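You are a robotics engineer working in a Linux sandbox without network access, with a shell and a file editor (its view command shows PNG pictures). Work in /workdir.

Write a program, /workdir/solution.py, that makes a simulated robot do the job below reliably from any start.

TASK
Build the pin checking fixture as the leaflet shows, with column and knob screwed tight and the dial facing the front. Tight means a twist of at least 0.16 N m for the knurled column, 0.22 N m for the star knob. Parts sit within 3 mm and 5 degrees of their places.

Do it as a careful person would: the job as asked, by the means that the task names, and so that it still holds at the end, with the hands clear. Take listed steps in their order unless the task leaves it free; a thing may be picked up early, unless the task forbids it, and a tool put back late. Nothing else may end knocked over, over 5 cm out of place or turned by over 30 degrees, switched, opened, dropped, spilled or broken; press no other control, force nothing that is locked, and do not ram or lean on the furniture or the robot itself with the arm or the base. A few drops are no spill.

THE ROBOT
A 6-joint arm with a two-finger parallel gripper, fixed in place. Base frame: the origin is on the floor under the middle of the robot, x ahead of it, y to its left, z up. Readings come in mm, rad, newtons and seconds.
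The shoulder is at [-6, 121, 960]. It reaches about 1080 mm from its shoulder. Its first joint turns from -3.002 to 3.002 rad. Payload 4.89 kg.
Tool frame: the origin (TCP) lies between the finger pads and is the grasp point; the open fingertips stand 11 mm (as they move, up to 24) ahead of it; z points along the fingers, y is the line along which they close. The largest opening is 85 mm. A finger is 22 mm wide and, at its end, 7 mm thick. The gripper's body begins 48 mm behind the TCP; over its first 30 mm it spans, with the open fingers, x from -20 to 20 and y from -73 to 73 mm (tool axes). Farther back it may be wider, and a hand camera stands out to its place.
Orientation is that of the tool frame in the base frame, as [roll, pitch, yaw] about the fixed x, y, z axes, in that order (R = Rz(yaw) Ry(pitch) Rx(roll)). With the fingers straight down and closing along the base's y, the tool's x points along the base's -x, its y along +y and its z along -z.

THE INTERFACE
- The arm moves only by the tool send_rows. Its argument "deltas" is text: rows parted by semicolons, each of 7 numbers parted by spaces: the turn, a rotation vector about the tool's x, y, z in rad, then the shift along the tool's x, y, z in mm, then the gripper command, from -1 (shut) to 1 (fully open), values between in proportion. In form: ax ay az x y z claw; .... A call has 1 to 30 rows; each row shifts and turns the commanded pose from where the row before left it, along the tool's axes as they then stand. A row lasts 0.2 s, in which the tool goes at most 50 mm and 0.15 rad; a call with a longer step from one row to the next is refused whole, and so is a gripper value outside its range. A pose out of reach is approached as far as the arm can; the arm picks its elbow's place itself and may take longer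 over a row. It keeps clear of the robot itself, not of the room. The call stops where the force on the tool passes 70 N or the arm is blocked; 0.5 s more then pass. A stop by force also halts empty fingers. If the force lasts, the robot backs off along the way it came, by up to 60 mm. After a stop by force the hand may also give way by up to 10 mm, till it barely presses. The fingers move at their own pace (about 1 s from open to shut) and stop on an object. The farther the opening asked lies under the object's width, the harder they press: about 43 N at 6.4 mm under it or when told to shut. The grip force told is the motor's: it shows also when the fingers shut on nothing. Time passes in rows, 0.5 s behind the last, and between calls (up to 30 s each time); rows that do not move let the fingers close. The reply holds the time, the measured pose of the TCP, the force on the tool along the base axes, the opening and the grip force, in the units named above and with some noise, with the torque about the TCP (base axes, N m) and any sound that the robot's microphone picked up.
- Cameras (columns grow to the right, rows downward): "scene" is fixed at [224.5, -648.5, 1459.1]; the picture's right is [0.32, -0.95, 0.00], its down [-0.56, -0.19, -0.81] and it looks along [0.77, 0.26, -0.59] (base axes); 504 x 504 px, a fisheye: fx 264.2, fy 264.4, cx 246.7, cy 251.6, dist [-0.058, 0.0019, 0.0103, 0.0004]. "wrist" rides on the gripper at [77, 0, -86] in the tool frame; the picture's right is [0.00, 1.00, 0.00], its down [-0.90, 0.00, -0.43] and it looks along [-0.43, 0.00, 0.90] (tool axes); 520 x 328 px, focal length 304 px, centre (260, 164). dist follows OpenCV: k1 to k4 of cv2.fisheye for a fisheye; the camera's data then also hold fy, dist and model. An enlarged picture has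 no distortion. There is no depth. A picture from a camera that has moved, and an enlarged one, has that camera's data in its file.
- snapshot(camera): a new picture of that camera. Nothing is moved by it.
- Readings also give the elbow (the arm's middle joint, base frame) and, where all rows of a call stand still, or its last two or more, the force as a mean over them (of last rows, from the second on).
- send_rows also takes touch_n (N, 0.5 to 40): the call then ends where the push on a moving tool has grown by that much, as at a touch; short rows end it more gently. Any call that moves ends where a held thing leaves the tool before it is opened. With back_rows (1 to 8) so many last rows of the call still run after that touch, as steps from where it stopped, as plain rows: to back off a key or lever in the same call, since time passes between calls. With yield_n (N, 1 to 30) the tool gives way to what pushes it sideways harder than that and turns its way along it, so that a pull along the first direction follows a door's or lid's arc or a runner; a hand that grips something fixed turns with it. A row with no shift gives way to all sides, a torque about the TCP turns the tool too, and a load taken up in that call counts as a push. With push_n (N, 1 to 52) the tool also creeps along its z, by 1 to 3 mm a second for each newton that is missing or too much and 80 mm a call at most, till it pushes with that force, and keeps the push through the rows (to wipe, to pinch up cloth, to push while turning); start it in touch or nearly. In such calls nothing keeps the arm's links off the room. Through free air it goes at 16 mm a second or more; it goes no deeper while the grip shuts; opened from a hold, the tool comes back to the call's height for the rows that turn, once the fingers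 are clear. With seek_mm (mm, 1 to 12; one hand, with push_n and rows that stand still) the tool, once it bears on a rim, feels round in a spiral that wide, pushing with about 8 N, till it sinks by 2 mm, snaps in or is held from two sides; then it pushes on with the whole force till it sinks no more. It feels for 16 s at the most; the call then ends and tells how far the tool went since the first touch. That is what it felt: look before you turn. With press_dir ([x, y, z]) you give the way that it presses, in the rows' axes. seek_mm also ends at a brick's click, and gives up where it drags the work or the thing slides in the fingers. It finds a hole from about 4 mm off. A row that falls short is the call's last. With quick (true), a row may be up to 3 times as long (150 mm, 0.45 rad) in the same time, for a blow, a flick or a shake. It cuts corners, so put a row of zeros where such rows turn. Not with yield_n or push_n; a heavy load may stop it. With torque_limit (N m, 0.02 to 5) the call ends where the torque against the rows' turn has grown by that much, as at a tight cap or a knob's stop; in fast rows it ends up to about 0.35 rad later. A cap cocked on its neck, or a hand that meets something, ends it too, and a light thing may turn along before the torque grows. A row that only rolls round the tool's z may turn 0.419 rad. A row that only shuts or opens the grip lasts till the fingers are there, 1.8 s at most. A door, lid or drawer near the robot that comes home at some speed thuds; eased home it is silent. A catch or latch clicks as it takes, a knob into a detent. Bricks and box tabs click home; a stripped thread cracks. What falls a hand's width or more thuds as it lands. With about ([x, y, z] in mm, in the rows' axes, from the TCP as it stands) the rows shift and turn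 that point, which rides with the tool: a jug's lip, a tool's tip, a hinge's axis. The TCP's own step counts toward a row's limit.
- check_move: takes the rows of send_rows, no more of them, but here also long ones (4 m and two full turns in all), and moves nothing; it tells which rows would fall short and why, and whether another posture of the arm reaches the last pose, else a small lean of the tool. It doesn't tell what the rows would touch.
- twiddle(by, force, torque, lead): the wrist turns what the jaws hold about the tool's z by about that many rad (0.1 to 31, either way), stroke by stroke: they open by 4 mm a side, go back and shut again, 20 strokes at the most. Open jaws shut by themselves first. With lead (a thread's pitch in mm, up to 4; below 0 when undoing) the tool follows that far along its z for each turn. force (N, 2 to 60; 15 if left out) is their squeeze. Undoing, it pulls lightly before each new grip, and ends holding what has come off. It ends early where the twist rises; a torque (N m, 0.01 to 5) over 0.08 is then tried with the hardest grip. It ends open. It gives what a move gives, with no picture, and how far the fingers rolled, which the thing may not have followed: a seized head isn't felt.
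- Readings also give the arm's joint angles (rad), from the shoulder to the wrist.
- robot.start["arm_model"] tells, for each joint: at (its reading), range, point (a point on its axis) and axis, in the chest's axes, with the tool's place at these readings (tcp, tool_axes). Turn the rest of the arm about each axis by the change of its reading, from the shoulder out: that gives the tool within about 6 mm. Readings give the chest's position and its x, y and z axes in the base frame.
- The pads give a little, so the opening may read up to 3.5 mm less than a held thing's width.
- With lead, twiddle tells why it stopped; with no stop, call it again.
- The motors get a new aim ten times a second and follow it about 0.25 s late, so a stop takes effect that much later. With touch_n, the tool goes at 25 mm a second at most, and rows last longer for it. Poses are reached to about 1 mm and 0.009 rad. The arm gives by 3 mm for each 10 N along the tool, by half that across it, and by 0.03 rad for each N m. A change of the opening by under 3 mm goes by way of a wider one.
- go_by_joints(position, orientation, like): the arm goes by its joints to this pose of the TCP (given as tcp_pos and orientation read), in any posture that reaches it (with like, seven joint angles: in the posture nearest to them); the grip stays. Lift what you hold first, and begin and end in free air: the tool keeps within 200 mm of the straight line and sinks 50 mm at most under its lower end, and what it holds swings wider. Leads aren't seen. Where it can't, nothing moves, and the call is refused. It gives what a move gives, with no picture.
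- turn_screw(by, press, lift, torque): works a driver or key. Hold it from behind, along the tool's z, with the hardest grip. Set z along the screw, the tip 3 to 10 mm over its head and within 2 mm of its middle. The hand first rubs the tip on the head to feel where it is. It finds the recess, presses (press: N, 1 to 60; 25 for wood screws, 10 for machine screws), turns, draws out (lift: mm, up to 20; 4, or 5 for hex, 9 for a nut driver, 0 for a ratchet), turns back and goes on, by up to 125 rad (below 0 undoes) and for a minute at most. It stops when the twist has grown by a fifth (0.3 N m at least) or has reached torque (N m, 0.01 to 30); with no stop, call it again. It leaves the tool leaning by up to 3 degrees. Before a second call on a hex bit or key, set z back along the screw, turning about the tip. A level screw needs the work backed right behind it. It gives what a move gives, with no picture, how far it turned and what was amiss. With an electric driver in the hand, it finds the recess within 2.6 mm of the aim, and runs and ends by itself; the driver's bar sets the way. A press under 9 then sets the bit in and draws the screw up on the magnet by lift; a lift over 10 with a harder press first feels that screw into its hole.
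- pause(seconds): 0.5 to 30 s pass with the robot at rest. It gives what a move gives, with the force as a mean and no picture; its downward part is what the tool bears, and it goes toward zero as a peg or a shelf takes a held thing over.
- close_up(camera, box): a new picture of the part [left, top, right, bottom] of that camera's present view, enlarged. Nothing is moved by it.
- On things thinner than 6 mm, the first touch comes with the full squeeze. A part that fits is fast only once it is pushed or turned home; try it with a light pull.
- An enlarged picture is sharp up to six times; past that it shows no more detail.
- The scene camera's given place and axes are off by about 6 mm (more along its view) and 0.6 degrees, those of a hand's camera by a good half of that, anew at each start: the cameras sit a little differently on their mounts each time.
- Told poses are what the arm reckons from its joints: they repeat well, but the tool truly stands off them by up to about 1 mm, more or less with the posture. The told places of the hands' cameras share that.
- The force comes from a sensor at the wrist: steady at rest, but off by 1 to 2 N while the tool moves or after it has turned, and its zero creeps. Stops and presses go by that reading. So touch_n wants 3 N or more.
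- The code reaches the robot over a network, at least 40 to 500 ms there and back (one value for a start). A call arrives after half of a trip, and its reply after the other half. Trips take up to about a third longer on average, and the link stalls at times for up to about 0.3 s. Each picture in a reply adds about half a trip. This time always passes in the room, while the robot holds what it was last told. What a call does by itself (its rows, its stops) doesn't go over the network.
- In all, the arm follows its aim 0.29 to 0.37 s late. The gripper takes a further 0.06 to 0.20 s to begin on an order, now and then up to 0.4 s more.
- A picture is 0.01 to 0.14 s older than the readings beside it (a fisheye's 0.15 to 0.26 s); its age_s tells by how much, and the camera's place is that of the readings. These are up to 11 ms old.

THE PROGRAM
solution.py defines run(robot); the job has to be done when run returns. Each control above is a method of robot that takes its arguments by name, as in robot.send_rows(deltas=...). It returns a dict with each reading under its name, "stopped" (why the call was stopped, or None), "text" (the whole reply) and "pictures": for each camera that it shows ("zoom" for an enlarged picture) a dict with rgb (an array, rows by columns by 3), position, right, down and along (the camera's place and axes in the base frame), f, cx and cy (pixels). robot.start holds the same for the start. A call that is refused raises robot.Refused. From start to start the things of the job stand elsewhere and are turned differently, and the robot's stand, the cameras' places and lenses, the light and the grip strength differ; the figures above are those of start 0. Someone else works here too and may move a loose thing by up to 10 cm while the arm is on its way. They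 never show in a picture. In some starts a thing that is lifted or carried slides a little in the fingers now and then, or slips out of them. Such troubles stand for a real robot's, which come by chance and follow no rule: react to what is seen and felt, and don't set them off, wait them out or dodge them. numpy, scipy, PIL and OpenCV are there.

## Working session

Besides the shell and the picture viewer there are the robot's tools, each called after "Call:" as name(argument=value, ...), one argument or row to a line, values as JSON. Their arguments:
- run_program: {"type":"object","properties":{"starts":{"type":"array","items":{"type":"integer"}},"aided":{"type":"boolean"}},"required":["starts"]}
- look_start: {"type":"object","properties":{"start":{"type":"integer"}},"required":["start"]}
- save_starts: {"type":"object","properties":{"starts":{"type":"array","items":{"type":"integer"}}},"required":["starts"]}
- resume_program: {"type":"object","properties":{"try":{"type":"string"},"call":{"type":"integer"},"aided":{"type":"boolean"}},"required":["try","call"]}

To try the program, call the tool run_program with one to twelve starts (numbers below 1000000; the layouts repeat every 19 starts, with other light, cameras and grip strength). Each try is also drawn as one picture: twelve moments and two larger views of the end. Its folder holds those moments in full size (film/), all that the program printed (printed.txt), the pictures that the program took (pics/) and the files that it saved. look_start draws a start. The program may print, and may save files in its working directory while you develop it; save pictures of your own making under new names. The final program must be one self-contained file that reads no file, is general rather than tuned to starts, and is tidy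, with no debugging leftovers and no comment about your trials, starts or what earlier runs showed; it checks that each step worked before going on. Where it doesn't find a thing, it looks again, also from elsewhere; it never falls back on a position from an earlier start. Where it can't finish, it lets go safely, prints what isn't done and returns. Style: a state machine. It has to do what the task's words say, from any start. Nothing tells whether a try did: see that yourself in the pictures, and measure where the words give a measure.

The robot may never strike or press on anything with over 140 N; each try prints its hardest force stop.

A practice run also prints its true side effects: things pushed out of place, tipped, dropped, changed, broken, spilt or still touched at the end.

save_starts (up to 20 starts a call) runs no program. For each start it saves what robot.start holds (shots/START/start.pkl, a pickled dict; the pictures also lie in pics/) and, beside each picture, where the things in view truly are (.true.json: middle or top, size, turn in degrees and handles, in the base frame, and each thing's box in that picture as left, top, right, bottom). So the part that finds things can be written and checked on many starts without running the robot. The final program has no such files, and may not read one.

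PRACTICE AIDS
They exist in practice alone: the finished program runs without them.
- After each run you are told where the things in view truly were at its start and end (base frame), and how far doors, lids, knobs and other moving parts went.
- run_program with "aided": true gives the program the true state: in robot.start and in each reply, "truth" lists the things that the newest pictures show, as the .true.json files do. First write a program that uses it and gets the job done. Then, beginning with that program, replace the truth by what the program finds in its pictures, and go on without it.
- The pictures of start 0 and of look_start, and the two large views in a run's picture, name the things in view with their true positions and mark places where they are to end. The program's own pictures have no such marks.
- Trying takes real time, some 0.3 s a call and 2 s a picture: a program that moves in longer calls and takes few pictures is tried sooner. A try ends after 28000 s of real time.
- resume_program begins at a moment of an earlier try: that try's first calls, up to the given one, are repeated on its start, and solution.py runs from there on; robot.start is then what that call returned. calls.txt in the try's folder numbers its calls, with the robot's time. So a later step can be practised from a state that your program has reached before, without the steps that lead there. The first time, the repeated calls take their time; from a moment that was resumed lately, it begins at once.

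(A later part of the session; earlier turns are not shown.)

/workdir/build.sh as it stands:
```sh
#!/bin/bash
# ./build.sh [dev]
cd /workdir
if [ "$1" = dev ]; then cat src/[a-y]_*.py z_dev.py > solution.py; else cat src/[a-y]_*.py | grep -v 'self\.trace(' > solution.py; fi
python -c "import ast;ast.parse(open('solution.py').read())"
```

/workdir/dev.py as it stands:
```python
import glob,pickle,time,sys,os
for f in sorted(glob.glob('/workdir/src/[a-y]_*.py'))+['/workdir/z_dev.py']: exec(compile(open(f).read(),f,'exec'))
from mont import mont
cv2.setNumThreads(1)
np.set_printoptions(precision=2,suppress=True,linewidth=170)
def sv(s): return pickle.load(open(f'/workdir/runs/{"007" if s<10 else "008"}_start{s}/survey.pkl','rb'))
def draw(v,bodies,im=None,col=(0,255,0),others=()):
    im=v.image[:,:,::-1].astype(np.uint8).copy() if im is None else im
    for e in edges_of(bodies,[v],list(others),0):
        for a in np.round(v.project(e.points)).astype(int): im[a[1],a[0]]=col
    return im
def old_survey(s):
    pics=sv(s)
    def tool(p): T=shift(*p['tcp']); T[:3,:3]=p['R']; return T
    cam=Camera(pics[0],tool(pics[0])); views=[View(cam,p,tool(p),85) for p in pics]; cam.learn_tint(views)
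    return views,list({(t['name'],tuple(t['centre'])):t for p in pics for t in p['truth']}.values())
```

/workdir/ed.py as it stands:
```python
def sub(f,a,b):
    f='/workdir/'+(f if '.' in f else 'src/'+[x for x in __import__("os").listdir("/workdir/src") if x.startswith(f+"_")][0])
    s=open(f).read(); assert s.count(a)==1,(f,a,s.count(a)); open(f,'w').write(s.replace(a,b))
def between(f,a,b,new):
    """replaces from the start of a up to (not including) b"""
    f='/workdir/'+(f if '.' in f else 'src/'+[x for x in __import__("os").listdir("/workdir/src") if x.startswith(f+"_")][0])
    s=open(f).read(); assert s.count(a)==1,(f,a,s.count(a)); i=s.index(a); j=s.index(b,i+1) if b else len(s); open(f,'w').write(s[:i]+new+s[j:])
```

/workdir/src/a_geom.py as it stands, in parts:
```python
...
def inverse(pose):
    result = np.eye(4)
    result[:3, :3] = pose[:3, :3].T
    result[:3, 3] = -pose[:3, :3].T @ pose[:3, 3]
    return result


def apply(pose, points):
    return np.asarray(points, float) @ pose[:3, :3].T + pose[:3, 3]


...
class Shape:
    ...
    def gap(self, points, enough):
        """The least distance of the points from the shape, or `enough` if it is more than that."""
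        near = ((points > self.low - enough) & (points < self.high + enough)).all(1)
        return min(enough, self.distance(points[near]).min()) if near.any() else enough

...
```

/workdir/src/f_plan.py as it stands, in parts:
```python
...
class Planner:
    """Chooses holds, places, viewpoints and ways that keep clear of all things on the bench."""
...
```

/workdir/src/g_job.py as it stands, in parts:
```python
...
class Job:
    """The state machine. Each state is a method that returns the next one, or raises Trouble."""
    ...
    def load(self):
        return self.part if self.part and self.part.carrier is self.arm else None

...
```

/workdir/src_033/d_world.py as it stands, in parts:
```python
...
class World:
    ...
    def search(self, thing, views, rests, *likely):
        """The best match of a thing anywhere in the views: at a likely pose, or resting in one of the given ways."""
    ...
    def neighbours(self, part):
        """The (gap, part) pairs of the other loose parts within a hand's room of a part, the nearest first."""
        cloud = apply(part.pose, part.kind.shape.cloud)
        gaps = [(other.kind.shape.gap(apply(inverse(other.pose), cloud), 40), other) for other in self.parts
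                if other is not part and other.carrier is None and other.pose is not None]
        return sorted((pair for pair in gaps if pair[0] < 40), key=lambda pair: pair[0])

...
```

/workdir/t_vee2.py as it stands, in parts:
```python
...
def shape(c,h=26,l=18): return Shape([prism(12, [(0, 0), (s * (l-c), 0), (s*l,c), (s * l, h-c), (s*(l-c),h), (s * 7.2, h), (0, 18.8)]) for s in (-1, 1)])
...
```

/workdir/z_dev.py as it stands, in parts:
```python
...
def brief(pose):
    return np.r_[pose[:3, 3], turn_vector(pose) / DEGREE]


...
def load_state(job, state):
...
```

```bash
cd /workdir; head -12 runs/033_start109/trace.txt | cut -c1-200; cat > /tmp/t.py <<'EOF'
from dev import *
S=pickle.load(open('runs/033_start109/states.pkl','rb'))
for k in sorted(S):
    t=S[k]['things']
    print(k,[(n,t[n][0],None if t[n][1] is None else brief(t[n][1]).round(0)) for n in ('brass bush','gauge arm')])
EOF
python /tmp/t.py; python tru.py 033_start109 "gauge arm" | head -4; grep -n "bush = \|arm = " -A3 src/b_kinds.py; python - <<'EOF'
import json,glob
for s in range(19):
    T={}
    for f in glob.glob(f'/workdir/shots/{s}/pics/*.true.json'):
        d=json.load(open(f)); d=d if isinstance(d,list) else d.get('things',d)
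        for t in d: T[t['name']]=t
    print(s,{n.split()[-1]:round(t.get('centre',t.get('middle'))[2]) for n,t in T.items() if n not in('leaflet',)})
EOF
```

```text
>> survey  call 0 t=0
>> calibrate  call 19 t=18
   calibration 0.9868893623352051 [ 1.95 -1.97 -3.91 -0.07 -0.36 -0.23]
   leaflet [1036.58   66.6   -89.53] [[1033.0, 67.0, 873.0]]
>> choose  call 31 t=45
>> locate left vee block call 31 t=45
>> prepare left vee block call 33 t=71
   plan left vee block FIT w 12 open 28 lean pick 0 tips [ 0. -0. 11.] goal [-17. -38.  18.   0.   0.   0.]
>> aim left vee block call 33 t=71
   aim s=0.93 seen=1.00 [-0.06  0.09  0.16  0.   -0.    0.11]
>> grip left vee block call 37 t=76
   grip off [ 0.29 -0.18  0.74  0.04  0.14 -0.04] F [0.39 0.45 0.34] w 12.0  
31 [('brass bush', None, array([695., -29., 754.,   0.,  -0.,  -0.])), ('gauge arm', None, array([698.,  15., 740.,  -0.,   0., -21.]))]
62 [('brass bush', None, array([695., -29., 754.,   0.,  -0.,  -0.])), ('gauge arm', None, array([698.,  15., 740.,  -0.,   0., -21.]))]
97 [('brass bush', None, array([695., -29., 754.,   0.,  -0.,  -0.])), ('gauge arm', None, array([698.,  15., 740.,  -0.,   0., -21.]))]
128 [('brass bush', None, array([695., -29., 754.,   0.,  -0.,  -0.])), ('gauge arm', None, array([698.,  15., 740.,  -0.,   0., -21.]))]
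159 [('brass bush', None, array([695., -29., 754.,   0.,  -0.,  -0.])), ('gauge arm', None, array([698.,  15., 740.,  -0.,   0., -21.]))]
203 [('brass bush', None, array([695., -29., 754.,   0.,  -0.,  -0.])), ('gauge arm', None, array([698.,  15., 740.,  -0.,   0., -21.]))]
234 [('brass bush', None, array([695., -29., 754.,   0.,  -0.,  -0.])), ('gauge arm', None, array([698.,  15., 740.,  -0.,   0., -21.]))]
270 [('brass bush', None, array([695., -29., 754.,   0.,  -0.,  -0.])), ('gauge arm', None, array([698.,  15., 740.,  -0.,   0., -21.]))]
302 [('brass bush', None, array([695., -29., 754.,   0.,  -0.,  -0.])), ('gauge arm', None, array([591., 208., 815.,  -1.,   6., 112.]))]
325 [('brass bush', None, array([695., -29., 754.,   0.,  -0.,  -0.])), ('gauge arm', 'base', array([-0.,  7., 74.,  3.,  2., -0.]))]
357 [('brass bush', None, array([695., -29., 754.,   0.,  -0.,  -0.])), ('gauge arm', 'base', array([-0.,  7., 74.,  3.,  2., -0.]))]
370 [('brass bush', None, array([695., -29., 754.,   0.,  -0.,  -0.])), ('gauge arm', 'base', array([-0.,  7., 74.,  3.,  2., -0.]))]
0 gauge arm [698, 16, 747] -21 0
282 gauge arm [698, 16, 773] -21 0
283 gauge arm [591, 208, 887] 112 0
285 gauge arm [591, 208, 874] 112 0
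94:    arm = Shape([box(27.8, 116.8, 0, 13.8)],
95-                [(circle(radius, 0, y, z), normal) for radius, y in ((6.2, -45), (7.2, 13.2), (6.4, 45.3))
96-                 for z, normal in ((13.8, UP), (0, -UP))])
97-    washer = Shape([cylinder(13, 0, 9, (0.4, 0.4))])
--
100:    bush = Shape([cylinder(6, 0, 12, (0.8, 0)), cylinder(10, 12, 22, (0.5, 0.5))],
101-                 [(circle(4.65, z=22), UP), (circle(4.3), -UP)])
102-
103-    facing = turn(x=QUARTER)
0 {'base': 759, 'block': 753, 'pin': 763, 'rod': 788, 'sleeve': 750, 'arm': 747, 'gauge': 750, 'column': 783, 'knob': 752, 'cradle': 750}
1 {'base': 759, 'block': 753, 'pin': 763, 'stop': 764, 'rod': 788, 'sleeve': 750, 'arm': 747, 'washer': 744, 'bush': 751, 'gauge': 750, 'column': 783, 'knob': 752, 'cradle': 750}
2 {'base': 759, 'block': 753, 'pin': 763, 'stop': 764, 'rod': 788, 'sleeve': 750, 'arm': 747, 'washer': 744, 'bush': 751, 'gauge': 750, 'column': 783, 'knob': 752, 'cradle': 750}
3 {'base': 759, 'block': 753, 'pin': 763, 'rod': 788, 'sleeve': 750, 'arm': 747, 'gauge': 750, 'column': 783, 'knob': 752}
4 {'base': 759, 'block': 753, 'pin': 763, 'stop': 764, 'rod': 788, 'sleeve': 750, 'arm': 747, 'washer': 744, 'bush': 751, 'gauge': 750, 'column': 783, 'knob': 752}
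5 {'base': 759, 'block': 753, 'pin': 763, 'rod': 788, 'sleeve': 750, 'arm': 747, 'washer': 744, 'gauge': 750, 'column': 783, 'knob': 752, 'cradle': 750}
6 {'base': 759, 'block': 767, 'pin': 763, 'stop': 764, 'rod': 788, 'sleeve': 750, 'arm': 747, 'washer': 744, 'bush': 751, 'gauge': 750, 'column': 783, 'knob': 752, 'cradle': 750}
7 {'base': 759, 'block': 753, 'pin': 763, 'stop': 764, 'rod': 788, 'sleeve': 750, 'arm': 747, 'washer': 744, 'bush': 751, 'gauge': 750, 'column': 783, 'knob': 752, 'cradle': 750}
8 {'base': 759, 'block': 767, 'stop': 764, 'rod': 788, 'arm': 747, 'bush': 751, 'gauge': 750, 'column': 783, 'knob': 752, 'plug': 747}
9 {'base': 759, 'block': 753, 'pin': 763, 'stop': 764, 'rod': 788, 'sleeve': 750, 'arm': 747, 'washer': 744, 'gauge': 750, 'column': 783, 'knob': 752, 'cradle': 750}
10 {'base': 759, 'block': 767, 'pin': 763, 'stop': 764, 'rod': 788, 'sleeve': 750, 'arm': 747, 'washer': 744, 'bush': 751, 'gauge': 750, 'column': 783, 'knob': 752, 'plug': 747, 'lead': 743}
11 {'base': 759, 'block': 753, 'pin': 763, 'stop': 764, 'rod': 788, 'sleeve': 750, 'arm': 747, 'washer': 744, 'bush': 751, 'gauge': 750, 'column': 783, 'knob': 752}
12 {'base': 759, 'block': 753, 'pin': 763, 'stop': 764, 'rod': 788, 'sleeve': 750, 'arm': 747, 'washer': 744, 'bush': 751, 'gauge': 750, 'column': 783, 'knob': 752, 'cradle': 750}
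13 {'base': 759, 'block': 767, 'pin': 763, 'stop': 764, 'rod': 788, 'sleeve': 750, 'arm': 747, 'washer': 744, 'bush': 751, 'gauge': 750, 'column': 783, 'knob': 752, 'plug': 747}
14 {'base': 759, 'block': 753, 'pin': 763, 'stop': 764, 'rod': 788, 'sleeve': 750, 'arm': 747, 'washer': 744, 'gauge': 750, 'column': 783, 'knob': 752}
15 {'base': 759, 'block': 767, 'stop': 764, 'rod': 788, 'sleeve': 750, 'arm': 747, 'washer': 744, 'bush': 751, 'gauge': 750, 'column': 783, 'knob': 752, 'plug': 747, 'head': 788, 'lead': 743}
16 {'base': 759, 'block': 767, 'pin': 763, 'stop': 764, 'rod': 788, 'sleeve': 750, 'arm': 747, 'bush': 751, 'gauge': 750, 'plug': 747, 'lead': 743}
17 {'base': 759, 'block': 767, 'pin': 763, 'stop': 764, 'rod': 788, 'sleeve': 750, 'arm': 747, 'washer': 744, 'bush': 751, 'gauge': 750, 'column': 783, 'knob': 752, 'plug': 747}
18 {'base': 759, 'block': 767, 'pin': 763, 'stop': 764, 'rod': 788, 'sleeve': 750, 'arm': 747, 'washer': 744, 'bush': 751, 'gauge': 750, 'column': 783, 'knob': 752, 'cradle': 750}
```

```bash
cd /workdir; python tru.py 032_start90 "brass bush" | head -14; cat > /tmp/t.py <<'EOF'
from dev import *
S=pickle.load(open('runs/033_start109/states.pkl','rb'))
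st=pickle.load(open('shots/14/start.pkl','rb'))
class R: start=st
job=Job(R); load_state(job,S[270]); w=job.world
a,b=w.named['gauge arm'],w.named['brass bush']
print([(round(g,1),o.name) for g,o in w.neighbours(a)], b.examined)
print([(round(g,1),o.name) for g,o in w.neighbours(b)])
print(len(a.kind.shape.cloud), len(b.kind.shape.cloud))
print(brief(inverse(a.pose)@b.pose))
EOF
python /tmp/t.py; sed -n 95,170p src/a_geom.py; sed -n 150,217p src/b_kinds.py
```

```text
0 brass bush [695, -29, 765] 145 0
402 brass bush [696, -29, 765] 145 0
404 brass bush [696, -30, 791] 145 0
405 brass bush [626, 237, 905] -83 0
407 brass bush [626, 236, 892] -83 1
410 brass bush [626, 236, 878] -83 1
411 brass bush [627, 235, 877] -83 1
412 brass bush [626, 235, 855] -83 1
413 brass bush [626, 235, 839] -83 1
415 brass bush [627, 236, 837] -83 3
444 brass bush [626, 235, 839] -83 1
445 brass bush [626, 235, 839] -83 0
447 brass bush [627, 236, 837] -83 3
498 brass bush [626, 235, 839] -84 0
[(np.float64(4.2), 'brass bush')] False
[(np.float64(0.2), 'gauge arm')]
258 228
[ 12.99 -42.34  14.     0.    -0.    20.22]
def prism(width, profile):
    """A convex (y, z) profile drawn out along x."""
    return np.array([[x, y, z] for x in (-width / 2, width / 2) for y, z in profile], float)


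def cylinder(radius, bottom, top, chamfers=(0, 0), x=0.0, y=0.0):
    rings = {(radius - chamfers[0], bottom), (radius, bottom + chamfers[0]),
             (radius, top - chamfers[1]), (radius - chamfers[1], top)}
    return np.vstack([circle(r, x, y, z) for r, z in sorted(rings)])


def skin(piece, spacing):
    """Points about `spacing` apart on the surface of a convex piece."""
    points = [piece]
    for a, b, c in piece[ConvexHull(piece).simplices]:
        steps = math.ceil(max(norm(a - b), norm(b - c), norm(c - a)) / spacing * 1.5)
        i, j = np.triu_indices(steps + 1)
        points.append(a + np.outer(i / steps, b - a) + np.outer((steps - j) / steps, c - a))
    points = np.vstack(points)
    return points[np.unique(np.round(points / spacing), axis=0, return_index=True)[1]]


class Shape:
    """A union of convex pieces. `loops` are (points, normal) of rims and borders that show on its faces, or
    with no normal, of grooves round it; `studs` are pieces whose outline shows against the others."""

    def __init__(self, pieces, loops=(), studs=()):
        self.groups = [list(pieces)] + [[stud] for stud in studs]
        self.pieces = list(pieces) + list(studs)
        self.loops = list(loops)
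        self.points = np.vstack(self.pieces)
        self.low, self.high = self.points.min(0), self.points.max(0)
        self.middle = (self.low + self.high) / 2
        self.radius = np.linalg.norm(self.points - self.middle, axis=1).max()
        bulk = max(self.pieces, key=lambda piece: np.ptp(piece, axis=0).prod())
        self.pivot = (bulk.min(0) + bulk.max(0)) / 2 if len(self.pieces) > 2 else self.middle

    def planes(self):
        return [np.unique(ConvexHull(piece).equations.round(4), axis=0) for piece in self.pieces]

    def cloud(self):
        return np.vstack([skin(piece, np.clip(np.ptp(piece, axis=0).prod() ** (1 / 3) / 6, 3, 10)) for piece in self.pieces])

    def spun(self, x=0.0, y=0.0, z=0.0):
        """The pose that turns the shape about its middle."""
        return shift(*self.middle) @ turn(x, y, z) @ shift(*-self.middle)

    def distance(self, points):
        """A lower bound of each point's distance from the shape; below zero inside."""
        return np.min([(points @ p[:, :3].T + p[:, 3]).max(1) for p in self.planes], axis=0)

    def gap(self, points, enough):
        """The least distance of the points from the shape, or `enough` if it is more than that."""
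        near = ((points > self.low - enough) & (points < self.high + enough)).all(1)
        return min(enough, self.distance(points[near]).min()) if near.any() else enough

    def covers(self, points, eye, margin):
        """Which points the shape, grown by the margin, hides from the eye."""
        rays = eye - points
        rays /= np.linalg.norm(rays, axis=1, keepdims=True)
        near = np.linalg.norm(np.cross(self.middle - points, rays), axis=1) < self.radius + margin
        hidden = np.zeros(len(points), bool)
        for planes in self.planes if near.any() else ():
            slope = rays[near] @ planes[:, :3].T + 1e-9
            crossing = (margin - points[near] @ planes[:, :3].T - planes[:, 3]) / slope
            enters = np.where(slope < 0, crossing, 1.5).max(1)
            hidden[near] |= enters < np.where(slope > 0, crossing, np.inf).min(1)
        return hidden
KINDS = make_kinds()


@dataclass(eq=False)
class Thing:
    name: str
    kind: Kind
    seat: np.ndarray = None     # where it belongs, in the frame of the fixture's base
    host: 'Thing' = None        # the part that takes it there, if that has some play of its own
    mouth: tuple = None         # the point of the host at which it goes on or in
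    carrier: object = None      # what it rides on: a holder, the base or the arm; None on the bench
    place: np.ndarray = None    # its pose on the carrier; None while that isn't known
    last_rest: np.ndarray = None    # its pose before it was picked up or went missing
    last_seen: np.ndarray = None    # the point at which it went missing
    false_leads: list = field(default_factory=list)    # points at which a close look didn't find it
    examined: bool = False      # whether it has been looked at from all round where it is

    @property
    def pose(self):
        if self.carrier is None:
            return self.place
        return None if self.carrier.pose is None else self.carrier.pose @ self.place

    @pose.setter
    def pose(self, pose):
        self.place = pose if self.carrier is None else inverse(self.carrier.pose) @ pose

    def put(self, pose, carrier=None):
        if self.pose is not None and (self.carrier is None or isinstance(self.carrier, Thing)):
            self.last_rest = self.pose
        self.carrier, self.examined = carrier, False
        self.pose = pose

    def lose(self):
        self.last_seen = self.middle
        self.put(None)

    def dismiss(self):
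        """Gives up what was taken for the thing."""
        self.false_leads.append(self.middle)
        self.last_seen = self.middle if self.last_seen is None else self.last_seen
        self.carrier = self.place = None

    @property
    def body(self):
        return self.kind.shape, self.pose

    @property
    def middle(self):
        return apply(self.pose, self.kind.shape.middle)


def finger_reach(width):
    """How far the fingertips stand ahead of the TCP at an opening."""
    return np.sqrt(57.5 ** 2 - (width / 2 - 5.5) ** 2) - 33


@functools.lru_cache(maxsize=None)
def hand(width):
    """The gripper at a whole number of mm of opening, in the tool frame: its fingers, their links and its body."""
    y, z = width / 2, finger_reach(width)
    fingers, links = [], []
    for s in (-1, 1):
        fingers += [box(22, 7.5, z - 38, z, y=s * (y + 3.75)), box(16, 14.5, z - 34, z - 6, y=s * (y + 7.25))]
        links += [prism(28, [(s * y, z - 33), (s * (y + 15), z - 31), (s * (y + 33), z - 40), (s * y, z - 50)]),
                  prism(40, [(s * y, z - 42), (s * (y + 33), z - 42), (s * 70, z - 90), (s * 66, -95), (s * 8, -80)])]
    body = [box(40, 60, -80, -48), cylinder(40, -200, -78), box(22, 24, -120, -76, -47), box(38, 28, -116, -76, 83)]
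    return Shape(fingers), Shape(links), Shape(body)
```

```bash
cd /workdir; cat > /tmp/e3.py <<'EOF'
from ed import sub, between
between('d', '''        cloud = apply(part.pose, part.kind.shape.cloud)
        gaps =''', '''        return sorted((pair for pair in gaps''', '''        gaps = [(min(part.gap_to(other, 40), other.gap_to(part, 40)), other) for other in self.parts
                if other is not part and other.carrier is None and other.pose is not None]
''')
sub('b', '''    @property
    def body(self):''', '''    def gap_to(self, other, enough):
        return other.kind.shape.gap(apply(inverse(other.pose) @ self.pose, self.kind.shape.cloud), enough)

    @property
    def body(self):''')
EOF
python /tmp/e3.py; python /tmp/t.py; cat > /tmp/t2.py <<'EOF'
import pickle,glob,re,collections
NOM={'fixture base':759,'vee block':753,'reference pin':763,'end stop':764,'guide rod':788,'height sleeve':750,'gauge arm':747,'thick washer':744,'brass bush':751,'dial gauge':750,'knurled column':783,'star knob':752}
seen=collections.defaultdict(set); odd=collections.defaultdict(set)
for f in sorted(glob.glob('/workdir/runs/0[23]*/log.pkl')):
    s=int(re.search(r'start(\d+)',f).group(1)); L=pickle.load(open(f,'rb'))
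    if L[0][2]['time']>1: continue
    for l in L[:20]:
        for t in l[2].get('truth') or []:
            if t['name'] in NOM:
                seen[s%19].add(t['name'])
                if abs(t['centre'][2]-NOM[t['name']])>1.5 or (t['tilt']>2 and t['name'] not in('reference pin','dial gauge')): odd[s%19].add((t['name'],tuple(round(v) for v in t['centre']),t['tilt']))
for k in sorted(seen): print(k,len(seen[k]),odd[k])
EOF
python /tmp/t2.py
```

```text
[(np.float64(0.2), 'brass bush')] False
[(np.float64(0.2), 'gauge arm')]
258 228
[ 12.99 -42.34  14.     0.    -0.    20.22]
0 12 set()
1 12 set()
2 12 set()
3 12 set()
4 12 set()
5 12 set()
6 12 set()
7 12 set()
8 12 set()
9 12 set()
10 12 set()
11 12 set()
12 12 set()
13 12 set()
14 12 {('brass bush', (695, -29, 765), 0)}
15 12 set()
16 12 set()
17 12 set()
18 12 set()
```

```bash
cd /workdir; export OMP_NUM_THREADS=1; time P=dial python t_rest.py 2>&1 | cut -c1-200; time python t_rest.py 3 8 2>&1 | cut -c1-1500
```

```text
0 gauge1:F60/41(1s) gauge2:m47/45>F45/45(1s)
1 gauge1:F60/30(0s) gauge2:m47/45>F45/45(1s)
2 gauge1:F45/47(0s) gauge2:m47/45>F45/45(0s)
3 gauge1:F60/33(0s) gauge2:m47/45>F45/45(1s)
4 gauge1:F60/30(0s) gauge2:m47/45>m0/0>F60/30(1s)
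5 gauge1:F60/33(1s) gauge2:m47/45>F45/47(2s)
6 gauge1:F60/33(0s) gauge2:m47/45>m0/0>F60/30(1s)
7 gauge1:F45/45(0s) gauge2:m47/45>F45/45(1s)
8 gauge1:F45/47(0s) gauge2:m47/45>F45/47(1s)
9 gauge1:F45/47(0s) gauge2:m47/45>F45/47(1s)
10 gauge1:F60/30(0s) gauge2:m47/45>F45/47(1s)
11 gauge1:F45/45(0s) gauge2:m47/45>F45/45(1s)
12 gauge1:F60/33(0s) gauge2:m47/45>m0/0>F60/30(1s)
13 gauge1:F60/30(0s) gauge2:m47/45>F45/45(0s)
14 gauge1:F60/30(0s) gauge2:m47/45>F45/45(0s)
15 gauge1:F45/47(0s) gauge2:m47/45>F45/45(2s)
16 gauge1:F60/30(0s) gauge2:m47/45>F45/45(0s)
17 gauge1:F45/45(0s) gauge2:m41/60>m0/0>F60/30(1s)
18 gauge1:F45/45(0s) gauge2:m47/45>F45/47(1s)
3 block1:m45/45>F0/0(1s) block2:m60/30>F0/0(0s) block3:m60/30>m60/30>F0/0(0s) stop1:m60/30>F0/0(1s) stop2:m30/60>m30/60>F0/0(0s) pin0:F0/0(0s) pin1:m45/45>F0/0(1s) column1:m60/30>F0/0(1s) column2:m48/30>F0/0(0s) rod0:F0/0(0s) rod1:m15/75>F0/0(0s) sleeve1:m45/45>F0/0(1s) arm1:m0/45>F0/0(1s) arm2:m60/30>F0/0(0s) arm3:m60/30>F0/0(0s) arm4:m0/45>F0/0(0s) arm5:m15/75>m45/45>F0/0(0s) washer1:m30/60>F0/0(1s) knob1:m52/45>F0/0(1s) knob2:m45/45>m52/45>F0/0(1s) knob3:F50/0(0s) bush1:m45/45>F0/0(1s) bush2:m30/61>m45/45>F0/0(1s) bush3:m40/30>F0/0(1s) gauge1:F60/30(0s) gauge2:m47/45>F60/33(1s)
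8 block1:m60/30>F0/0(1s) block2:m45/45>F0/0(0s) block3:m30/60>m60/30>F0/0(0s) stop1:m0/0>m60/30>F0/0(1s) stop2:m30/60>m60/30>F0/0(1s) pin0:F0/0(0s) pin1:m45/45>F0/0(0s) column1:m30/60>F0/0(1s) column2:m33/45>F0/0(0s) rod0:F0/0(0s) rod1:m15/75>F0/0(0s) sleeve1:m45/45>F0/0(1s) arm1:m0/45>F0/0(1s) arm2:m45/45>F0/0(0s) arm3:m30/60>F0/0(0s) arm4:m0/45>F0/0(0s) arm5:m15/75>m60/30>F0/0(0s) washer1:m30/60>F0/0(0s) knob1:m52/45>F0/0(1s) knob2:m45/45>m52/45>F0/0(1s) knob3:F50/0(0s) bush1:m60/30>F0/0(1s) bush2:m30/60>m45/45>F0/0(1s) bush3:m40/30>F0/0(1s) gauge1:F45/45(1s) gauge2:m47/45>F45/45(1s)
real	0m33.473s
user	1m3.742s
sys	0m1.007s

real	0m16.956s
user	0m31.424s
sys	0m0.591s
```

```bash
cd /workdir; ./build.sh dev
```

```text
(no output)
```

Call:
run_program(
  starts=[128,117,110,111,112,113,114,115,116,118,119,147],
  aided=true,
)

```text
start 128: the program ran to its end; ended at 1146 s after 471 calls; force stops 0; side effects: none; picture: runs/036_start128/film.png
truly, at the start (base frame, mm): fixture base middle [597.0, 211.0, 759.0], turned 112.0 degrees; vee block middle [583.0, 72.0, 753.0], turned 125.0 degrees; vee block middle [780.0, 277.0, 753.0], turned 36.0 degrees; reference pin middle [655.0, 502.0, 763.0], turned -36.0 degrees; end stop middle [543.0, -23.0, 764.0], turned -98.0 degrees; guide rod middle [810.0, 58.0, 788.0], turned -82.0 degrees; height sleeve middle [881.0, 240.0, 750.0], turned -87.0 degrees; gauge arm middle [698.0, 16.0, 747.0], turned -21.0 degrees; brass bush middle [695.0, -29.0, 765.0], turned 145.0 degrees; dial gauge middle [817.0, -210.0, 750.0], turned 117.0 degrees; knurled column middle [661.0, 341.0, 783.0], turned -72.0 degrees; star knob middle [728.0, 390.0, 752.0], turned 67.0 degrees; parts block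 middle [821.0, -21.0, 767.0], turned -82.0 degrees
truly, at the end (base frame, mm): fixture base middle [597.0, 211.0, 759.0], turned 112.0 degrees; vee block middle [639.0, 209.0, 771.0], turned 112.0 degrees; vee block middle [626.0, 240.0, 771.0], turned 112.0 degrees; reference pin middle [632.0, 225.0, 785.0], turned -158.0 degrees; end stop middle [644.0, 195.0, 776.0], turned 131.0 degrees; guide rod middle [549.0, 191.0, 790.0], turned 68.0 degrees; height sleeve middle [578.0, 203.0, 804.0], turned 23.0 degrees; gauge arm middle [591.0, 208.0, 821.0], turned 112.0 degrees; thick washer middle [578.0, 203.0, 833.0], turned -147.0 degrees; dial gauge middle [633.0, 224.0, 848.0], turned 112.0 degrees; knurled column middle [579.0, 203.0, 808.0], turned 41.0 degrees; star knob middle [579.0, 203.0, 850.0], turned -94.0 degrees; parts block middle [821.0, -21.0, 767.0], turned -82.0 degrees; pin cradle middle [655.0, 502.0, 750.0], turned -126.0 degrees

start 117: the program ran to its end; ended at 1211 s after 467 calls; force stops 0; side effects: none; picture: runs/036_start117/film.png
truly, at the start (base frame, mm): fixture base middle [566.0, 22.0, 759.0], turned 30.0 degrees; vee block middle [702.0, 440.0, 753.0], turned 53.0 degrees; vee block middle [531.0, 463.0, 753.0], turned 93.0 degrees; reference pin middle [516.0, 554.0, 763.0], turned -27.0 degrees; end stop middle [754.0, 280.0, 764.0], turned 42.0 degrees; guide rod middle [723.0, 88.0, 788.0], turned -91.0 degrees; height sleeve middle [651.0, 389.0, 750.0], turned -34.0 degrees; gauge arm middle [884.0, -51.0, 747.0], turned -171.0 degrees; brass bush middle [449.0, 157.0, 751.0], turned 153.0 degrees; dial gauge middle [629.0, 280.0, 750.0], turned 33.0 degrees; knurled column middle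 [663.0, 494.0, 783.0], turned 32.0 degrees; star knob middle [660.0, 576.0, 752.0], turned -54.0 degrees; parts block middle [721.0, 8.0, 767.0], turned -91.0 degrees
truly, at the end (base frame, mm): fixture base middle [566.0, 22.0, 759.0], turned 30.0 degrees; vee block middle [570.0, -20.0, 771.0], turned 30.0 degrees; vee block middle [600.0, -2.0, 771.0], turned 30.0 degrees; reference pin middle [585.0, -11.0, 785.0], turned 120.0 degrees; end stop middle [557.0, -27.0, 776.0], turned 73.0 degrees; guide rod middle [539.0, 67.0, 790.0], turned 90.0 degrees; gauge arm middle [563.0, 27.0, 821.0], turned 30.0 degrees; thick washer middle [556.0, 39.0, 833.0], turned 179.0 degrees; brass bush middle [585.0, -11.0, 826.0], turned -177.0 degrees; dial gauge middle [585.0, -11.0, 848.0], turned 30.0 degrees; knurled column middle [556.0, 39.0, 808.0], turned 62.0 degrees; star knob middle [556.0, 39.0, 850.0], turned 64.0 degrees; parts block middle [721.0, 8.0, 767.0], turned -91.0 degrees; blue lead middle [536.0, -295.0, 743.0]

start 110: the program ran to its end; ended at 1578 s after 624 calls; force stops 0; side effects: none; picture: runs/036_start110/film.png
truly, at the start (base frame, mm): fixture base middle [612.0, 266.0, 759.0], turned 82.0 degrees; vee block middle [611.0, 545.0, 753.0], turned 123.0 degrees; vee block middle [643.0, 399.0, 753.0], turned -28.0 degrees; reference pin middle [535.0, 582.0, 763.0], turned -8.0 degrees; end stop middle [554.0, 46.0, 764.0], turned 174.0 degrees; guide rod middle [660.0, 130.0, 788.0], turned -90.0 degrees; height sleeve middle [478.0, 414.0, 750.0], turned -120.0 degrees; gauge arm middle [463.0, 59.0, 747.0], turned -66.0 degrees; thick washer middle [449.0, 496.0, 744.0], turned -180.0 degrees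; brass bush middle [615.0, 32.0, 751.0], turned -16.0 degrees; dial gauge middle [781.0, -72.0, 750.0], turned -84.0 degrees; knurled column middle [543.0, 511.0, 783.0], turned 96.0 degrees; star knob middle [613.0, 637.0, 752.0], turned 99.0 degrees
truly, at the end (base frame, mm): fixture base middle [612.0, 266.0, 759.0], turned 82.0 degrees; vee block middle [652.0, 277.0, 771.0], turned 82.0 degrees; vee block middle [647.0, 244.0, 771.0], turned -98.0 degrees; reference pin middle [650.0, 261.0, 785.0], turned -8.0 degrees; end stop middle [645.0, 228.0, 776.0], turned 123.0 degrees; guide rod middle [560.0, 272.0, 790.0], turned -49.0 degrees; height sleeve middle [592.0, 268.0, 804.0], turned -55.0 degrees; gauge arm middle [605.0, 266.0, 821.0], turned 82.0 degrees; thick washer middle [592.0, 268.0, 833.0], turned 127.0 degrees; brass bush middle [649.0, 260.0, 826.0], turned 82.0 degrees; dial gauge middle [649.0, 260.0, 848.0], turned 82.0 degrees; knurled column middle [592.0, 268.0, 808.0], turned 179.0 degrees; star knob middle [592.0, 268.0, 850.0], turned 118.0 degrees; parts block middle [660.0, 50.0, 767.0], turned -90.0 degrees; leaflet middle [910.0, 349.0, 873.0], turned -100.0 degrees

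start 111: the program ran to its end; ended at 1234 s after 491 calls; force stops 0; side effects: none; picture: runs/036_start111/film.png
truly, at the start (base frame, mm): fixture base middle [638.0, 240.0, 759.0], turned -1.0 degrees; vee block middle [884.0, 189.0, 753.0], turned 177.0 degrees; vee block middle [625.0, 548.0, 753.0], turned -93.0 degrees; reference pin middle [710.0, 495.0, 763.0], turned 25.0 degrees; end stop middle [794.0, 302.0, 764.0], turned -75.0 degrees; guide rod middle [792.0, 76.0, 788.0], turned -95.0 degrees; height sleeve middle [605.0, 441.0, 750.0], turned -12.0 degrees; gauge arm middle [668.0, -105.0, 747.0], turned 108.0 degrees; dial gauge middle [775.0, 214.0, 750.0], turned 123.0 degrees; knurled column middle [791.0, 401.0, 783.0], turned 70.0 degrees; star knob middle [848.0, 495.0, 752.0], turned 81.0 degrees; blue lead middle [636.0, -295.0, 743.0]
truly, at the end (base frame, mm): fixture base middle [638.0, 240.0, 759.0], turned -1.0 degrees; vee block middle [654.0, 202.0, 771.0], turned -1.0 degrees; vee block middle [620.0, 203.0, 771.0], turned 179.0 degrees; reference pin middle [638.0, 202.0, 785.0], turned 89.0 degrees; end stop middle [605.0, 203.0, 776.0], turned -73.0 degrees; guide rod middle [639.0, 292.0, 790.0], turned 89.0 degrees; height sleeve middle [638.0, 260.0, 804.0], turned -17.0 degrees; gauge arm middle [638.0, 247.0, 821.0], turned -1.0 degrees; thick washer middle [638.0, 261.0, 833.0], turned -133.0 degrees; brass bush middle [638.0, 202.0, 826.0], turned 66.0 degrees; dial gauge middle [638.0, 202.0, 848.0], turned -1.0 degrees; knurled column middle [638.0, 260.0, 808.0], turned 65.0 degrees; star knob middle [638.0, 260.0, 850.0], turned 155.0 degrees; parts block middle [785.0, -4.0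, 767.0], turned -95.0 degrees; pin cradle middle [711.0, 495.0, 750.0], turned -65.0 degrees

start 112: the program ran to its end; ended at 1364 s after 581 calls; force stops 0; side effects: none; picture: runs/036_start112/film.png
truly, at the start (base frame, mm): fixture base middle [570.0, 344.0, 759.0], turned -101.0 degrees; vee block middle [644.0, 498.0, 753.0], turned -107.0 degrees; vee block middle [406.0, 492.0, 753.0], turned 97.0 degrees; reference pin middle [452.0, 580.0, 763.0], turned -15.0 degrees; end stop middle [683.0, 405.0, 764.0], turned 0.0 degrees; guide rod middle [619.0, 155.0, 788.0], turned -78.0 degrees; height sleeve middle [347.0, 473.0, 750.0], turned -139.0 degrees; gauge arm middle [412.0, -27.0, 747.0], turned 38.0 degrees; thick washer middle [353.0, 628.0, 744.0], turned -107.0 degrees; brass bush middle [351.0, 210.0, 751.0], turned -74.0 degrees; dial gauge middle [467.0, 101.0, 750.0], turned 46.0 degrees; knurled column middle [544.0, 487.0, 783.0], turned 59.0 degrees; star knob middle [550.0, 554.0, 752.0], turned -51.0 degrees; parts block middle [636.0, 77.0, 767.0], turned -78.0 degrees
truly, at the end (base frame, mm): fixture base middle [570.0, 344.0, 759.0], turned -101.0 degrees; vee block middle [529.0, 334.0, 771.0], turned -101.0 degrees; vee block middle [536.0, 368.0, 771.0], turned 79.0 degrees; reference pin middle [532.0, 351.0, 785.0], turned 169.0 degrees; end stop middle [538.0, 383.0, 776.0], turned -101.0 degrees; guide rod middle [621.0, 335.0, 790.0], turned -34.0 degrees; height sleeve middle [589.0, 341.0, 804.0], turned 124.0 degrees; gauge arm middle [577.0, 343.0, 821.0], turned -101.0 degrees; thick washer middle [590.0, 341.0, 833.0], turned -149.0 degrees; brass bush middle [533.0, 352.0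, 826.0], turned -175.0 degrees; dial gauge middle [532.0, 351.0, 848.0], turned -101.0 degrees; knurled column middle [590.0, 341.0, 808.0], turned -44.0 degrees; star knob middle [590.0, 341.0, 850.0], turned -66.0 degrees; leaflet middle [862.0, 268.0, 873.0], turned -103.0 degrees; parts block middle [636.0, 77.0, 767.0], turned -78.0 degrees; pin cradle middle [452.0, 580.0, 750.0], turned -105.0 degrees

start 113: the program ran to its end; ended at 1252 s after 552 calls; force stops 0; side effects: none; picture: runs/036_start113/film.png
truly, at the start (base frame, mm): fixture base middle [464.0, 191.0, 759.0], turned -106.0 degrees; vee block middle [616.0, 240.0, 753.0], turned -96.0 degrees; vee block middle [641.0, 550.0, 753.0], turned 16.0 degrees; reference pin middle [372.0, 576.0, 763.0], turned -13.0 degrees; end stop middle [677.0, 304.0, 764.0], turned -50.0 degrees; guide rod middle [642.0, 78.0, 788.0], turned -91.0 degrees; height sleeve middle [435.0, 655.0, 750.0], turned -58.0 degrees; gauge arm middle [467.0, 2.0, 747.0], turned 69.0 degrees; thick washer middle [686.0, 419.0, 744.0], turned 48.0 degrees; dial gauge middle [647.0, 158.0, 750.0], turned 75.0 degrees; knurled column middle [600.0, 421.0, 783.0], turned -21.0 degrees; star knob middle [479.0, 440.0, 752.0], turned -87.0 degrees; parts block middle [640.0, -2.0, 767.0], turned -91.0 degrees; leaflet middle [867.0, 371.0, 873.0], turned -100.0 degrees
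truly, at the end (base frame, mm): fixture base middle [464.0, 191.0, 759.0], turned -106.0 degrees; vee block middle [432.0, 218.0, 771.0], turned -106.0 degrees; vee block middle [422.0, 185.0, 771.0], turned -106.0 degrees; reference pin middle [427.0, 202.0, 785.0], turned -16.0 degrees; end stop middle [437.0, 233.0, 776.0], turned -156.0 degrees; guide rod middle [514.0, 176.0, 790.0], turned 179.0 degrees; gauge arm middle [470.0, 189.0, 821.0], turned -107.0 degrees; thick washer middle [483.0, 185.0, 833.0], turned 77.0 degrees; brass bush middle [428.0, 202.0, 826.0], turned -77.0 degrees; dial gauge middle [428.0, 201.0, 848.0], turned -107.0 degrees; knurled column middle [483.0, 185.0, 808.0], turned -127.0 degrees; star knob middle [483.0, 185.0, 850.0], turned -131.0 degrees; parts block middle [640.0, -2.0, 767.0], turned -91.0 degrees

start 114: the program ran to its end; ended at 1089 s after 450 calls; force stops 0; side effects: none; picture: runs/036_start114/film.png
truly, at the start (base frame, mm): fixture base middle [707.0, 178.0, 759.0], turned -88.0 degrees; vee block middle [586.0, 514.0, 753.0], turned 164.0 degrees; vee block middle [643.0, 293.0, 753.0], turned -108.0 degrees; reference pin middle [522.0, 421.0, 763.0], turned 13.0 degrees; end stop middle [673.0, 60.0, 764.0], turned -103.0 degrees; guide rod middle [716.0, 40.0, 788.0], turned -81.0 degrees; height sleeve middle [612.0, 345.0, 750.0], turned -26.0 degrees; gauge arm middle [506.0, -152.0, 747.0], turned 65.0 degrees; thick washer middle [725.0, 544.0, 744.0], turned 150.0 degrees; brass bush middle [808.0, -108.0, 751.0], turned 7.0 degrees; dial gauge middle [626.0, -115.0, 750.0], turned 160.0 degrees; knurled column middle [765.0, 332.0, 783.0], turned 46.0 degrees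; star knob middle [661.0, 556.0, 752.0], turned 60.0 degrees; pin cradle middle [522.0, 421.0, 750.0], turned -77.0 degrees
truly, at the end (base frame, mm): fixture base middle [707.0, 178.0, 759.0], turned -88.0 degrees; vee block middle [669.0, 160.0, 771.0], turned 92.0 degrees; vee block middle [668.0, 194.0, 771.0], turned -88.0 degrees; reference pin middle [669.0, 176.0, 785.0], turned 2.0 degrees; end stop middle [668.0, 209.0, 776.0], turned -54.0 degrees; guide rod middle [759.0, 180.0, 790.0], turned -148.0 degrees; height sleeve middle [727.0, 179.0, 804.0], turned 21.0 degrees; gauge arm middle [714.0, 178.0, 821.0], turned -88.0 degrees; thick washer middle [727.0, 179.0, 833.0], turned 137.0 degrees; brass bush middle [669.0, 177.0, 826.0], turned 40.0 degrees; dial gauge middle [669.0, 177.0, 848.0], turned -88.0 degrees; knurled column middle [727.0, 179.0, 808.0], turned -40.0 degrees; star knob middle [727.0, 179.0, 850.0], turned 67.0 degrees; parts block middle [728.0, -40.0, 767.0], turned -81.0 degrees; leaflet middle [966.0, 315.0, 873.0], turned -100.0 degrees

start 115: the program ran to its end; ended at 1260 s after 508 calls; force stops 0; side effects: none; picture: runs/036_start115/film.png
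truly, at the start (base frame, mm): fixture base middle [725.0, 133.0, 759.0], turned -164.0 degrees; vee block middle [469.0, 206.0, 753.0], turned -7.0 degrees; vee block middle [632.0, 531.0, 753.0], turned 95.0 degrees; reference pin middle [563.0, 422.0, 763.0], turned 7.0 degrees; end stop middle [530.0, 215.0, 764.0], turned -61.0 degrees; guide rod middle [722.0, -21.0, 788.0], turned -67.0 degrees; height sleeve middle [637.0, 253.0, 750.0], turned -170.0 degrees; gauge arm middle [589.0, -165.0, 747.0], turned -115.0 degrees; thick washer middle [673.0, 353.0, 744.0], turned 152.0 degrees; brass bush middle [518.0, 34.0, 751.0], turned -5.0 degrees; dial gauge middle [581.0, 8.0, 750.0], turned -8.0 degrees; knurled column middle [688.0, 300.0, 783.0], turned 56.0 degrees; star knob middle [773.0, 394.0, 752.0], turned 69.0 degrees; parts block middle [754.0, -94.0, 767.0], turned -67.0 degrees; pin cradle middle [563.0, 422.0, 750.0], turned -83.0 degrees
truly, at the end (base frame, mm): fixture base middle [725.0, 133.0, 759.0], turned -164.0 degrees; vee block middle [698.0, 166.0, 771.0], turned -164.0 degrees; vee block middle [731.0, 175.0, 771.0], turned -164.0 degrees; reference pin middle [714.0, 170.0, 785.0], turned -74.0 degrees; end stop middle [746.0, 179.0, 776.0], turned 64.0 degrees; guide rod middle [739.0, 83.0, 790.0], turned 125.0 degrees; gauge arm middle [727.0, 127.0, 821.0], turned -165.0 degrees; thick washer middle [730.0, 114.0, 833.0], turned 108.0 degrees; brass bush middle [715.0, 170.0, 826.0], turned -121.0 degrees; dial gauge middle [715.0, 170.0, 848.0], turned -164.0 degrees; knurled column middle [730.0, 114.0, 808.0], turned -109.0 degrees; star knob middle [730.0, 114.0, 850.0], turned -11.0 degrees; leaflet middle [975.0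, 103.0, 873.0], turned -97.0 degrees; parts block middle [754.0, -94.0, 767.0], turned -67.0 degrees

start 116: the program ran to its end; ended at 734 s after 347 calls; force stops 0; side effects: none; picture: runs/036_start116/film.png
truly, at the start (base frame, mm): fixture base middle [831.0, 247.0, 759.0], turned -5.0 degrees; vee block middle [687.0, 332.0, 753.0], turned -173.0 degrees; vee block middle [832.0, 422.0, 753.0], turned 158.0 degrees; end stop middle [609.0, 235.0, 764.0], turned -89.0 degrees; guide rod middle [815.0, 93.0, 788.0], turned -67.0 degrees; height sleeve middle [752.0, 415.0, 750.0], turned 24.0 degrees; gauge arm middle [712.0, 181.0, 747.0], turned 9.0 degrees; thick washer middle [899.0, 530.0, 744.0], turned -124.0 degrees; brass bush middle [690.0, 28.0, 751.0], turned 62.0 degrees; dial gauge middle [587.0, -22.0, 750.0], turned -13.0 degrees; knurled column middle [698.0, 461.0, 783.0], turned -49.0 degrees; star knob middle [739.0, 556.0, 752.0], turned -82.0 degrees; blue lead middle [636.0, -295.0, 743.0]; blue plug middle [775.0, -227.0, 747.0], turned -90.0 degrees
truly, at the end (base frame, mm): fixture base middle [831.0, 247.0, 759.0], turned -5.0 degrees; vee block middle [811.0, 211.0, 771.0], turned 175.0 degrees; vee block middle [845.0, 208.0, 771.0], turned -5.0 degrees; reference pin middle [829.0, 209.0, 785.0], turned 85.0 degrees; end stop middle [796.0, 212.0, 776.0], turned -100.0 degrees; guide rod middle [835.0, 299.0, 790.0], turned 56.0 degrees; height sleeve middle [833.0, 267.0, 804.0], turned -163.0 degrees; gauge arm middle [832.0, 254.0, 821.0], turned -5.0 degrees; thick washer middle [963.0, 503.0, 744.0], turned -134.0 degrees; brass bush middle [690.0, 28.0, 751.0], turned 62.0 degrees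; dial gauge middle [587.0, -22.0, 750.0], turned -13.0 degrees; knurled column middle [833.0, 267.0, 808.0], turned -53.0 degrees; star knob middle [739.0, 556.0, 752.0], turned -82.0 degrees; leaflet middle [1086.0, 264.0, 873.0], turned -90.0 degrees

start 118: the program ran to its end; ended at 1364 s after 517 calls; force stops 0; side effects: none; picture: runs/036_start118/film.png
truly, at the start (base frame, mm): fixture base middle [481.0, 290.0, 759.0], turned 57.0 degrees; vee block middle [525.0, 526.0, 753.0], turned -36.0 degrees; vee block middle [480.0, 469.0, 753.0], turned -71.0 degrees; reference pin middle [502.0, 603.0, 763.0], turned -19.0 degrees; end stop middle [493.0, -94.0, 764.0], turned -127.0 degrees; guide rod middle [550.0, 28.0, 788.0], turned -87.0 degrees; height sleeve middle [663.0, 240.0, 750.0], turned -117.0 degrees; gauge arm middle [647.0, 150.0, 747.0], turned 146.0 degrees; thick washer middle [699.0, 520.0, 744.0], turned -125.0 degrees; dial gauge middle [713.0, -10.0, 750.0], turned 1.0 degrees; knurled column middle [553.0, 475.0, 783.0], turned 99.0 degrees; star knob middle [726.0, 440.0, 752.0], turned 52.0 degrees; parts block middle [554.0, -52.0, 767.0], turned -87.0 degrees; blue plug middle [625.0, -227.0, 747.0], turned -90.0 degrees; blue lead middle [486.0, -295.0, 743.0]; blue plug middle [625.0, -363.0, 747.0], turned -90.0 degrees
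truly, at the end (base frame, mm): fixture base middle [480.0, 290.0, 759.0], turned 57.0 degrees; vee block middle [503.0, 255.0, 771.0], turned -124.0 degrees; vee block middle [522.0, 284.0, 771.0], turned -124.0 degrees; reference pin middle [513.0, 270.0, 785.0], turned 146.0 degrees; end stop middle [494.0, 242.0, 776.0], turned -72.0 degrees; guide rod middle [437.0, 319.0, 790.0], turned 117.0 degrees; gauge arm middle [475.0, 294.0, 821.0], turned 57.0 degrees; thick washer middle [463.0, 301.0, 833.0], turned 171.0 degrees; brass bush middle [512.0, 270.0, 826.0], turned 177.0 degrees; dial gauge middle [512.0, 270.0, 848.0], turned 57.0 degrees; star knob middle [464.0, 301.0, 850.0], turned 155.0 degrees; parts block middle [554.0, -52.0, 767.0], turned -87.0 degrees; pin cradle middle [502.0, 603.0, 750.0], turned -109.0 degrees

start 119: the program ran to its end; ended at 1626 s after 649 calls; force stops 0; side effects: none; picture: runs/036_start119/film.png
truly, at the start (base frame, mm): fixture base middle [751.0, 122.0, 759.0], turned -105.0 degrees; vee block middle [577.0, 343.0, 753.0], turned -173.0 degrees; reference pin middle [596.0, 453.0, 763.0], turned 1.0 degrees; end stop middle [775.0, -312.0, 764.0], turned 164.0 degrees; guide rod middle [777.0, -94.0, 788.0], turned -88.0 degrees; height sleeve middle [600.0, 239.0, 750.0], turned -168.0 degrees; gauge arm middle [573.0, -180.0, 747.0], turned 157.0 degrees; thick washer middle [624.0, 22.0, 744.0], turned 139.0 degrees; brass bush middle [843.0, -145.0, 751.0], turned 167.0 degrees; dial gauge middle [528.0, -37.0, 750.0], turned -136.0 degrees; knurled column middle [679.0, 356.0, 783.0], turned 111.0 degrees; star knob middle [715.0, 424.0, 752.0], turned -165.0 degrees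; parts block middle [780.0, -174.0, 767.0], turned -88.0 degrees
truly, at the end (base frame, mm): fixture base middle [751.0, 122.0, 759.0], turned -105.0 degrees; vee block middle [710.0, 115.0, 771.0], turned -105.0 degrees; vee block middle [718.0, 148.0, 771.0], turned 75.0 degrees; reference pin middle [596.0, 453.0, 763.0], turned 1.0 degrees; guide rod middle [777.0, -94.0, 788.0], turned -88.0 degrees; height sleeve middle [600.0, 239.0, 750.0], turned -168.0 degrees; gauge arm middle [573.0, -180.0, 747.0], turned 157.0 degrees; thick washer middle [624.0, 22.0, 744.0], turned 139.0 degrees; brass bush middle [843.0, -145.0, 751.0], turned 167.0 degrees; dial gauge middle [528.0, -37.0, 750.0], turned -136.0 degrees; knurled column middle [679.0, 356.0, 783.0], turned 111.0 degrees; star knob middle [715.0, 424.0, 752.0], turned -165.0 degrees; parts block middle [780.0, -174.0, 767.0], turned -88.0 degrees; leaflet middle [994.0, 13.0, 873.0], turned -94.0 degrees; diameter gauge head middle [855.0, -465.0, 788.0], turned -90.0 degrees; stock tub middle [1060.0, -310.0, 770.0], turned -88.0 degrees

start 147: the program ran to its end; ended at 1134 s after 471 calls; force stops 0; side effects: none; picture: runs/036_start147/film.png
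truly, at the start (base frame, mm): fixture base middle [597.0, 211.0, 759.0], turned 112.0 degrees; vee block middle [583.0, 72.0, 753.0], turned 125.0 degrees; vee block middle [780.0, 277.0, 753.0], turned 36.0 degrees; reference pin middle [655.0, 502.0, 763.0], turned -36.0 degrees; end stop middle [543.0, -23.0, 764.0], turned -98.0 degrees; guide rod middle [810.0, 58.0, 788.0], turned -82.0 degrees; height sleeve middle [881.0, 240.0, 750.0], turned -87.0 degrees; gauge arm middle [698.0, 16.0, 747.0], turned -21.0 degrees; thick washer middle [860.0, 372.0, 744.0], turned -124.0 degrees; brass bush middle [695.0, -29.0, 765.0], turned 145.0 degrees; dial gauge middle [817.0, -210.0, 750.0], turned 117.0 degrees; knurled column middle [661.0, 341.0, 783.0], turned -72.0 degrees; star knob middle [728.0, 390.0, 752.0], turned 67.0 degrees
truly, at the end (base frame, mm): fixture base middle [597.0, 211.0, 759.0], turned 112.0 degrees; vee block middle [639.0, 209.0, 771.0], turned 112.0 degrees; vee block middle [626.0, 240.0, 771.0], turned 112.0 degrees; reference pin middle [632.0, 225.0, 785.0], turned -158.0 degrees; end stop middle [644.0, 195.0, 776.0], turned -63.0 degrees; guide rod middle [549.0, 191.0, 790.0], turned 37.0 degrees; height sleeve middle [578.0, 204.0, 804.0], turned -155.0 degrees; gauge arm middle [591.0, 209.0, 821.0], turned 112.0 degrees; thick washer middle [578.0, 203.0, 833.0], turned -145.0 degrees; brass bush middle [632.0, 225.0, 826.0], turned 144.0 degrees; dial gauge middle [632.0, 225.0, 848.0], turned 112.0 degrees; knurled column middle [578.0, 203.0, 808.0], turned 40.0 degrees; star knob middle [578.0, 203.0, 850.0], turned -153.0 degrees; parts block middle [821.0, -21.0, 767.0], turned -82.0 degrees; pin cradle middle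 [655.0, 502.0, 750.0], turned -126.0 degrees
```

```bash
cd /workdir; python ev.py $(cd runs; ls -d 036_*); for s in 116 119; do echo == $s; grep -n -v "^   \|^>>" runs/036_start$s/trace.txt | cut -c1-150 | head -40; done
```

```text
036_start110 ok    | The fixture is built.
036_start111 ok    | The fixture is built.
036_start112 ok    | The fixture is built.
036_start113 ok    | The fixture is built.
036_start114 ok    | The fixture is built.
036_start115 ok    | The fixture is built.
036_start116 FAIL arm d0.5 t3 y0; washer d283.8 t0 y0 BAD; knob d319.2 t0 y0 BAD; bush d239.7 t0 y0 BAD; gauge d347.9 t90 y8 BAD | AttributeError: 'NoneType' object has no attribute 'fitting'
036_start117 ok    | The fixture is built.
036_start118 ok    | The fixture is built.
036_start119 FAIL stop d478.2 t0 y0 BAD; pin d343.0 t0 y0 BAD; column d257.2 t0 y0 BAD; rod d204.0 t0 y0 BAD; sleeve d216.5 t0 y0 BAD; arm d360.1 t0 y98 BAD; washer d19 | Not done: end stop, reference pin, knurled column, guide rod
036_start128 ok    | The fixture is built.
036_start147 ok    | The fixture is built.
== 116
161:knurled column: twisted with 0.32 N m
249:thick washer, grip: the fingers shut to 0 mm, not to 26 mm
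254:Traceback (most recent call last):
255:  File "solution.py", line 2276, in run
258:  File "solution.py", line 1612, in run
260:  File "solution.py", line 2201, in wrapped
263:  File "solution.py", line 2220, in enter
266:AttributeError: 'NoneType' object has no attribute 'fitting'
267:
== 119
71:end stop, examine: it is not where it was seen
85:end stop, hunt: the end stop is not found
99:end stop, hunt: the end stop is not found
113:end stop, hunt: the end stop is not found
129:end stop, examine: it is not where it was seen
145:end stop, examine: it is not where it was seen
159:end stop, hunt: the end stop is not found
173:end stop, hunt: the end stop is not found
189:end stop, examine: it is not where it was seen
203:end stop, hunt: the end stop is not found
217:end stop, hunt: the end stop is not found
231:end stop, hunt: the end stop is not found
245:end stop, hunt: the end stop is not found
259:end stop, hunt: the end stop is not found
275:end stop, examine: it is not where it was seen
289:end stop, hunt: the end stop is not found
303:end stop, hunt: the end stop is not found
317:end stop, hunt: the end stop is not found
331:end stop, hunt: the end stop is not found
344:end stop, examine: it is not where it was seen
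348:Not done: end stop, reference pin, knurled column, guide rod, height sleeve, gauge arm, thick washer, star knob, brass bush, dial gauge
```

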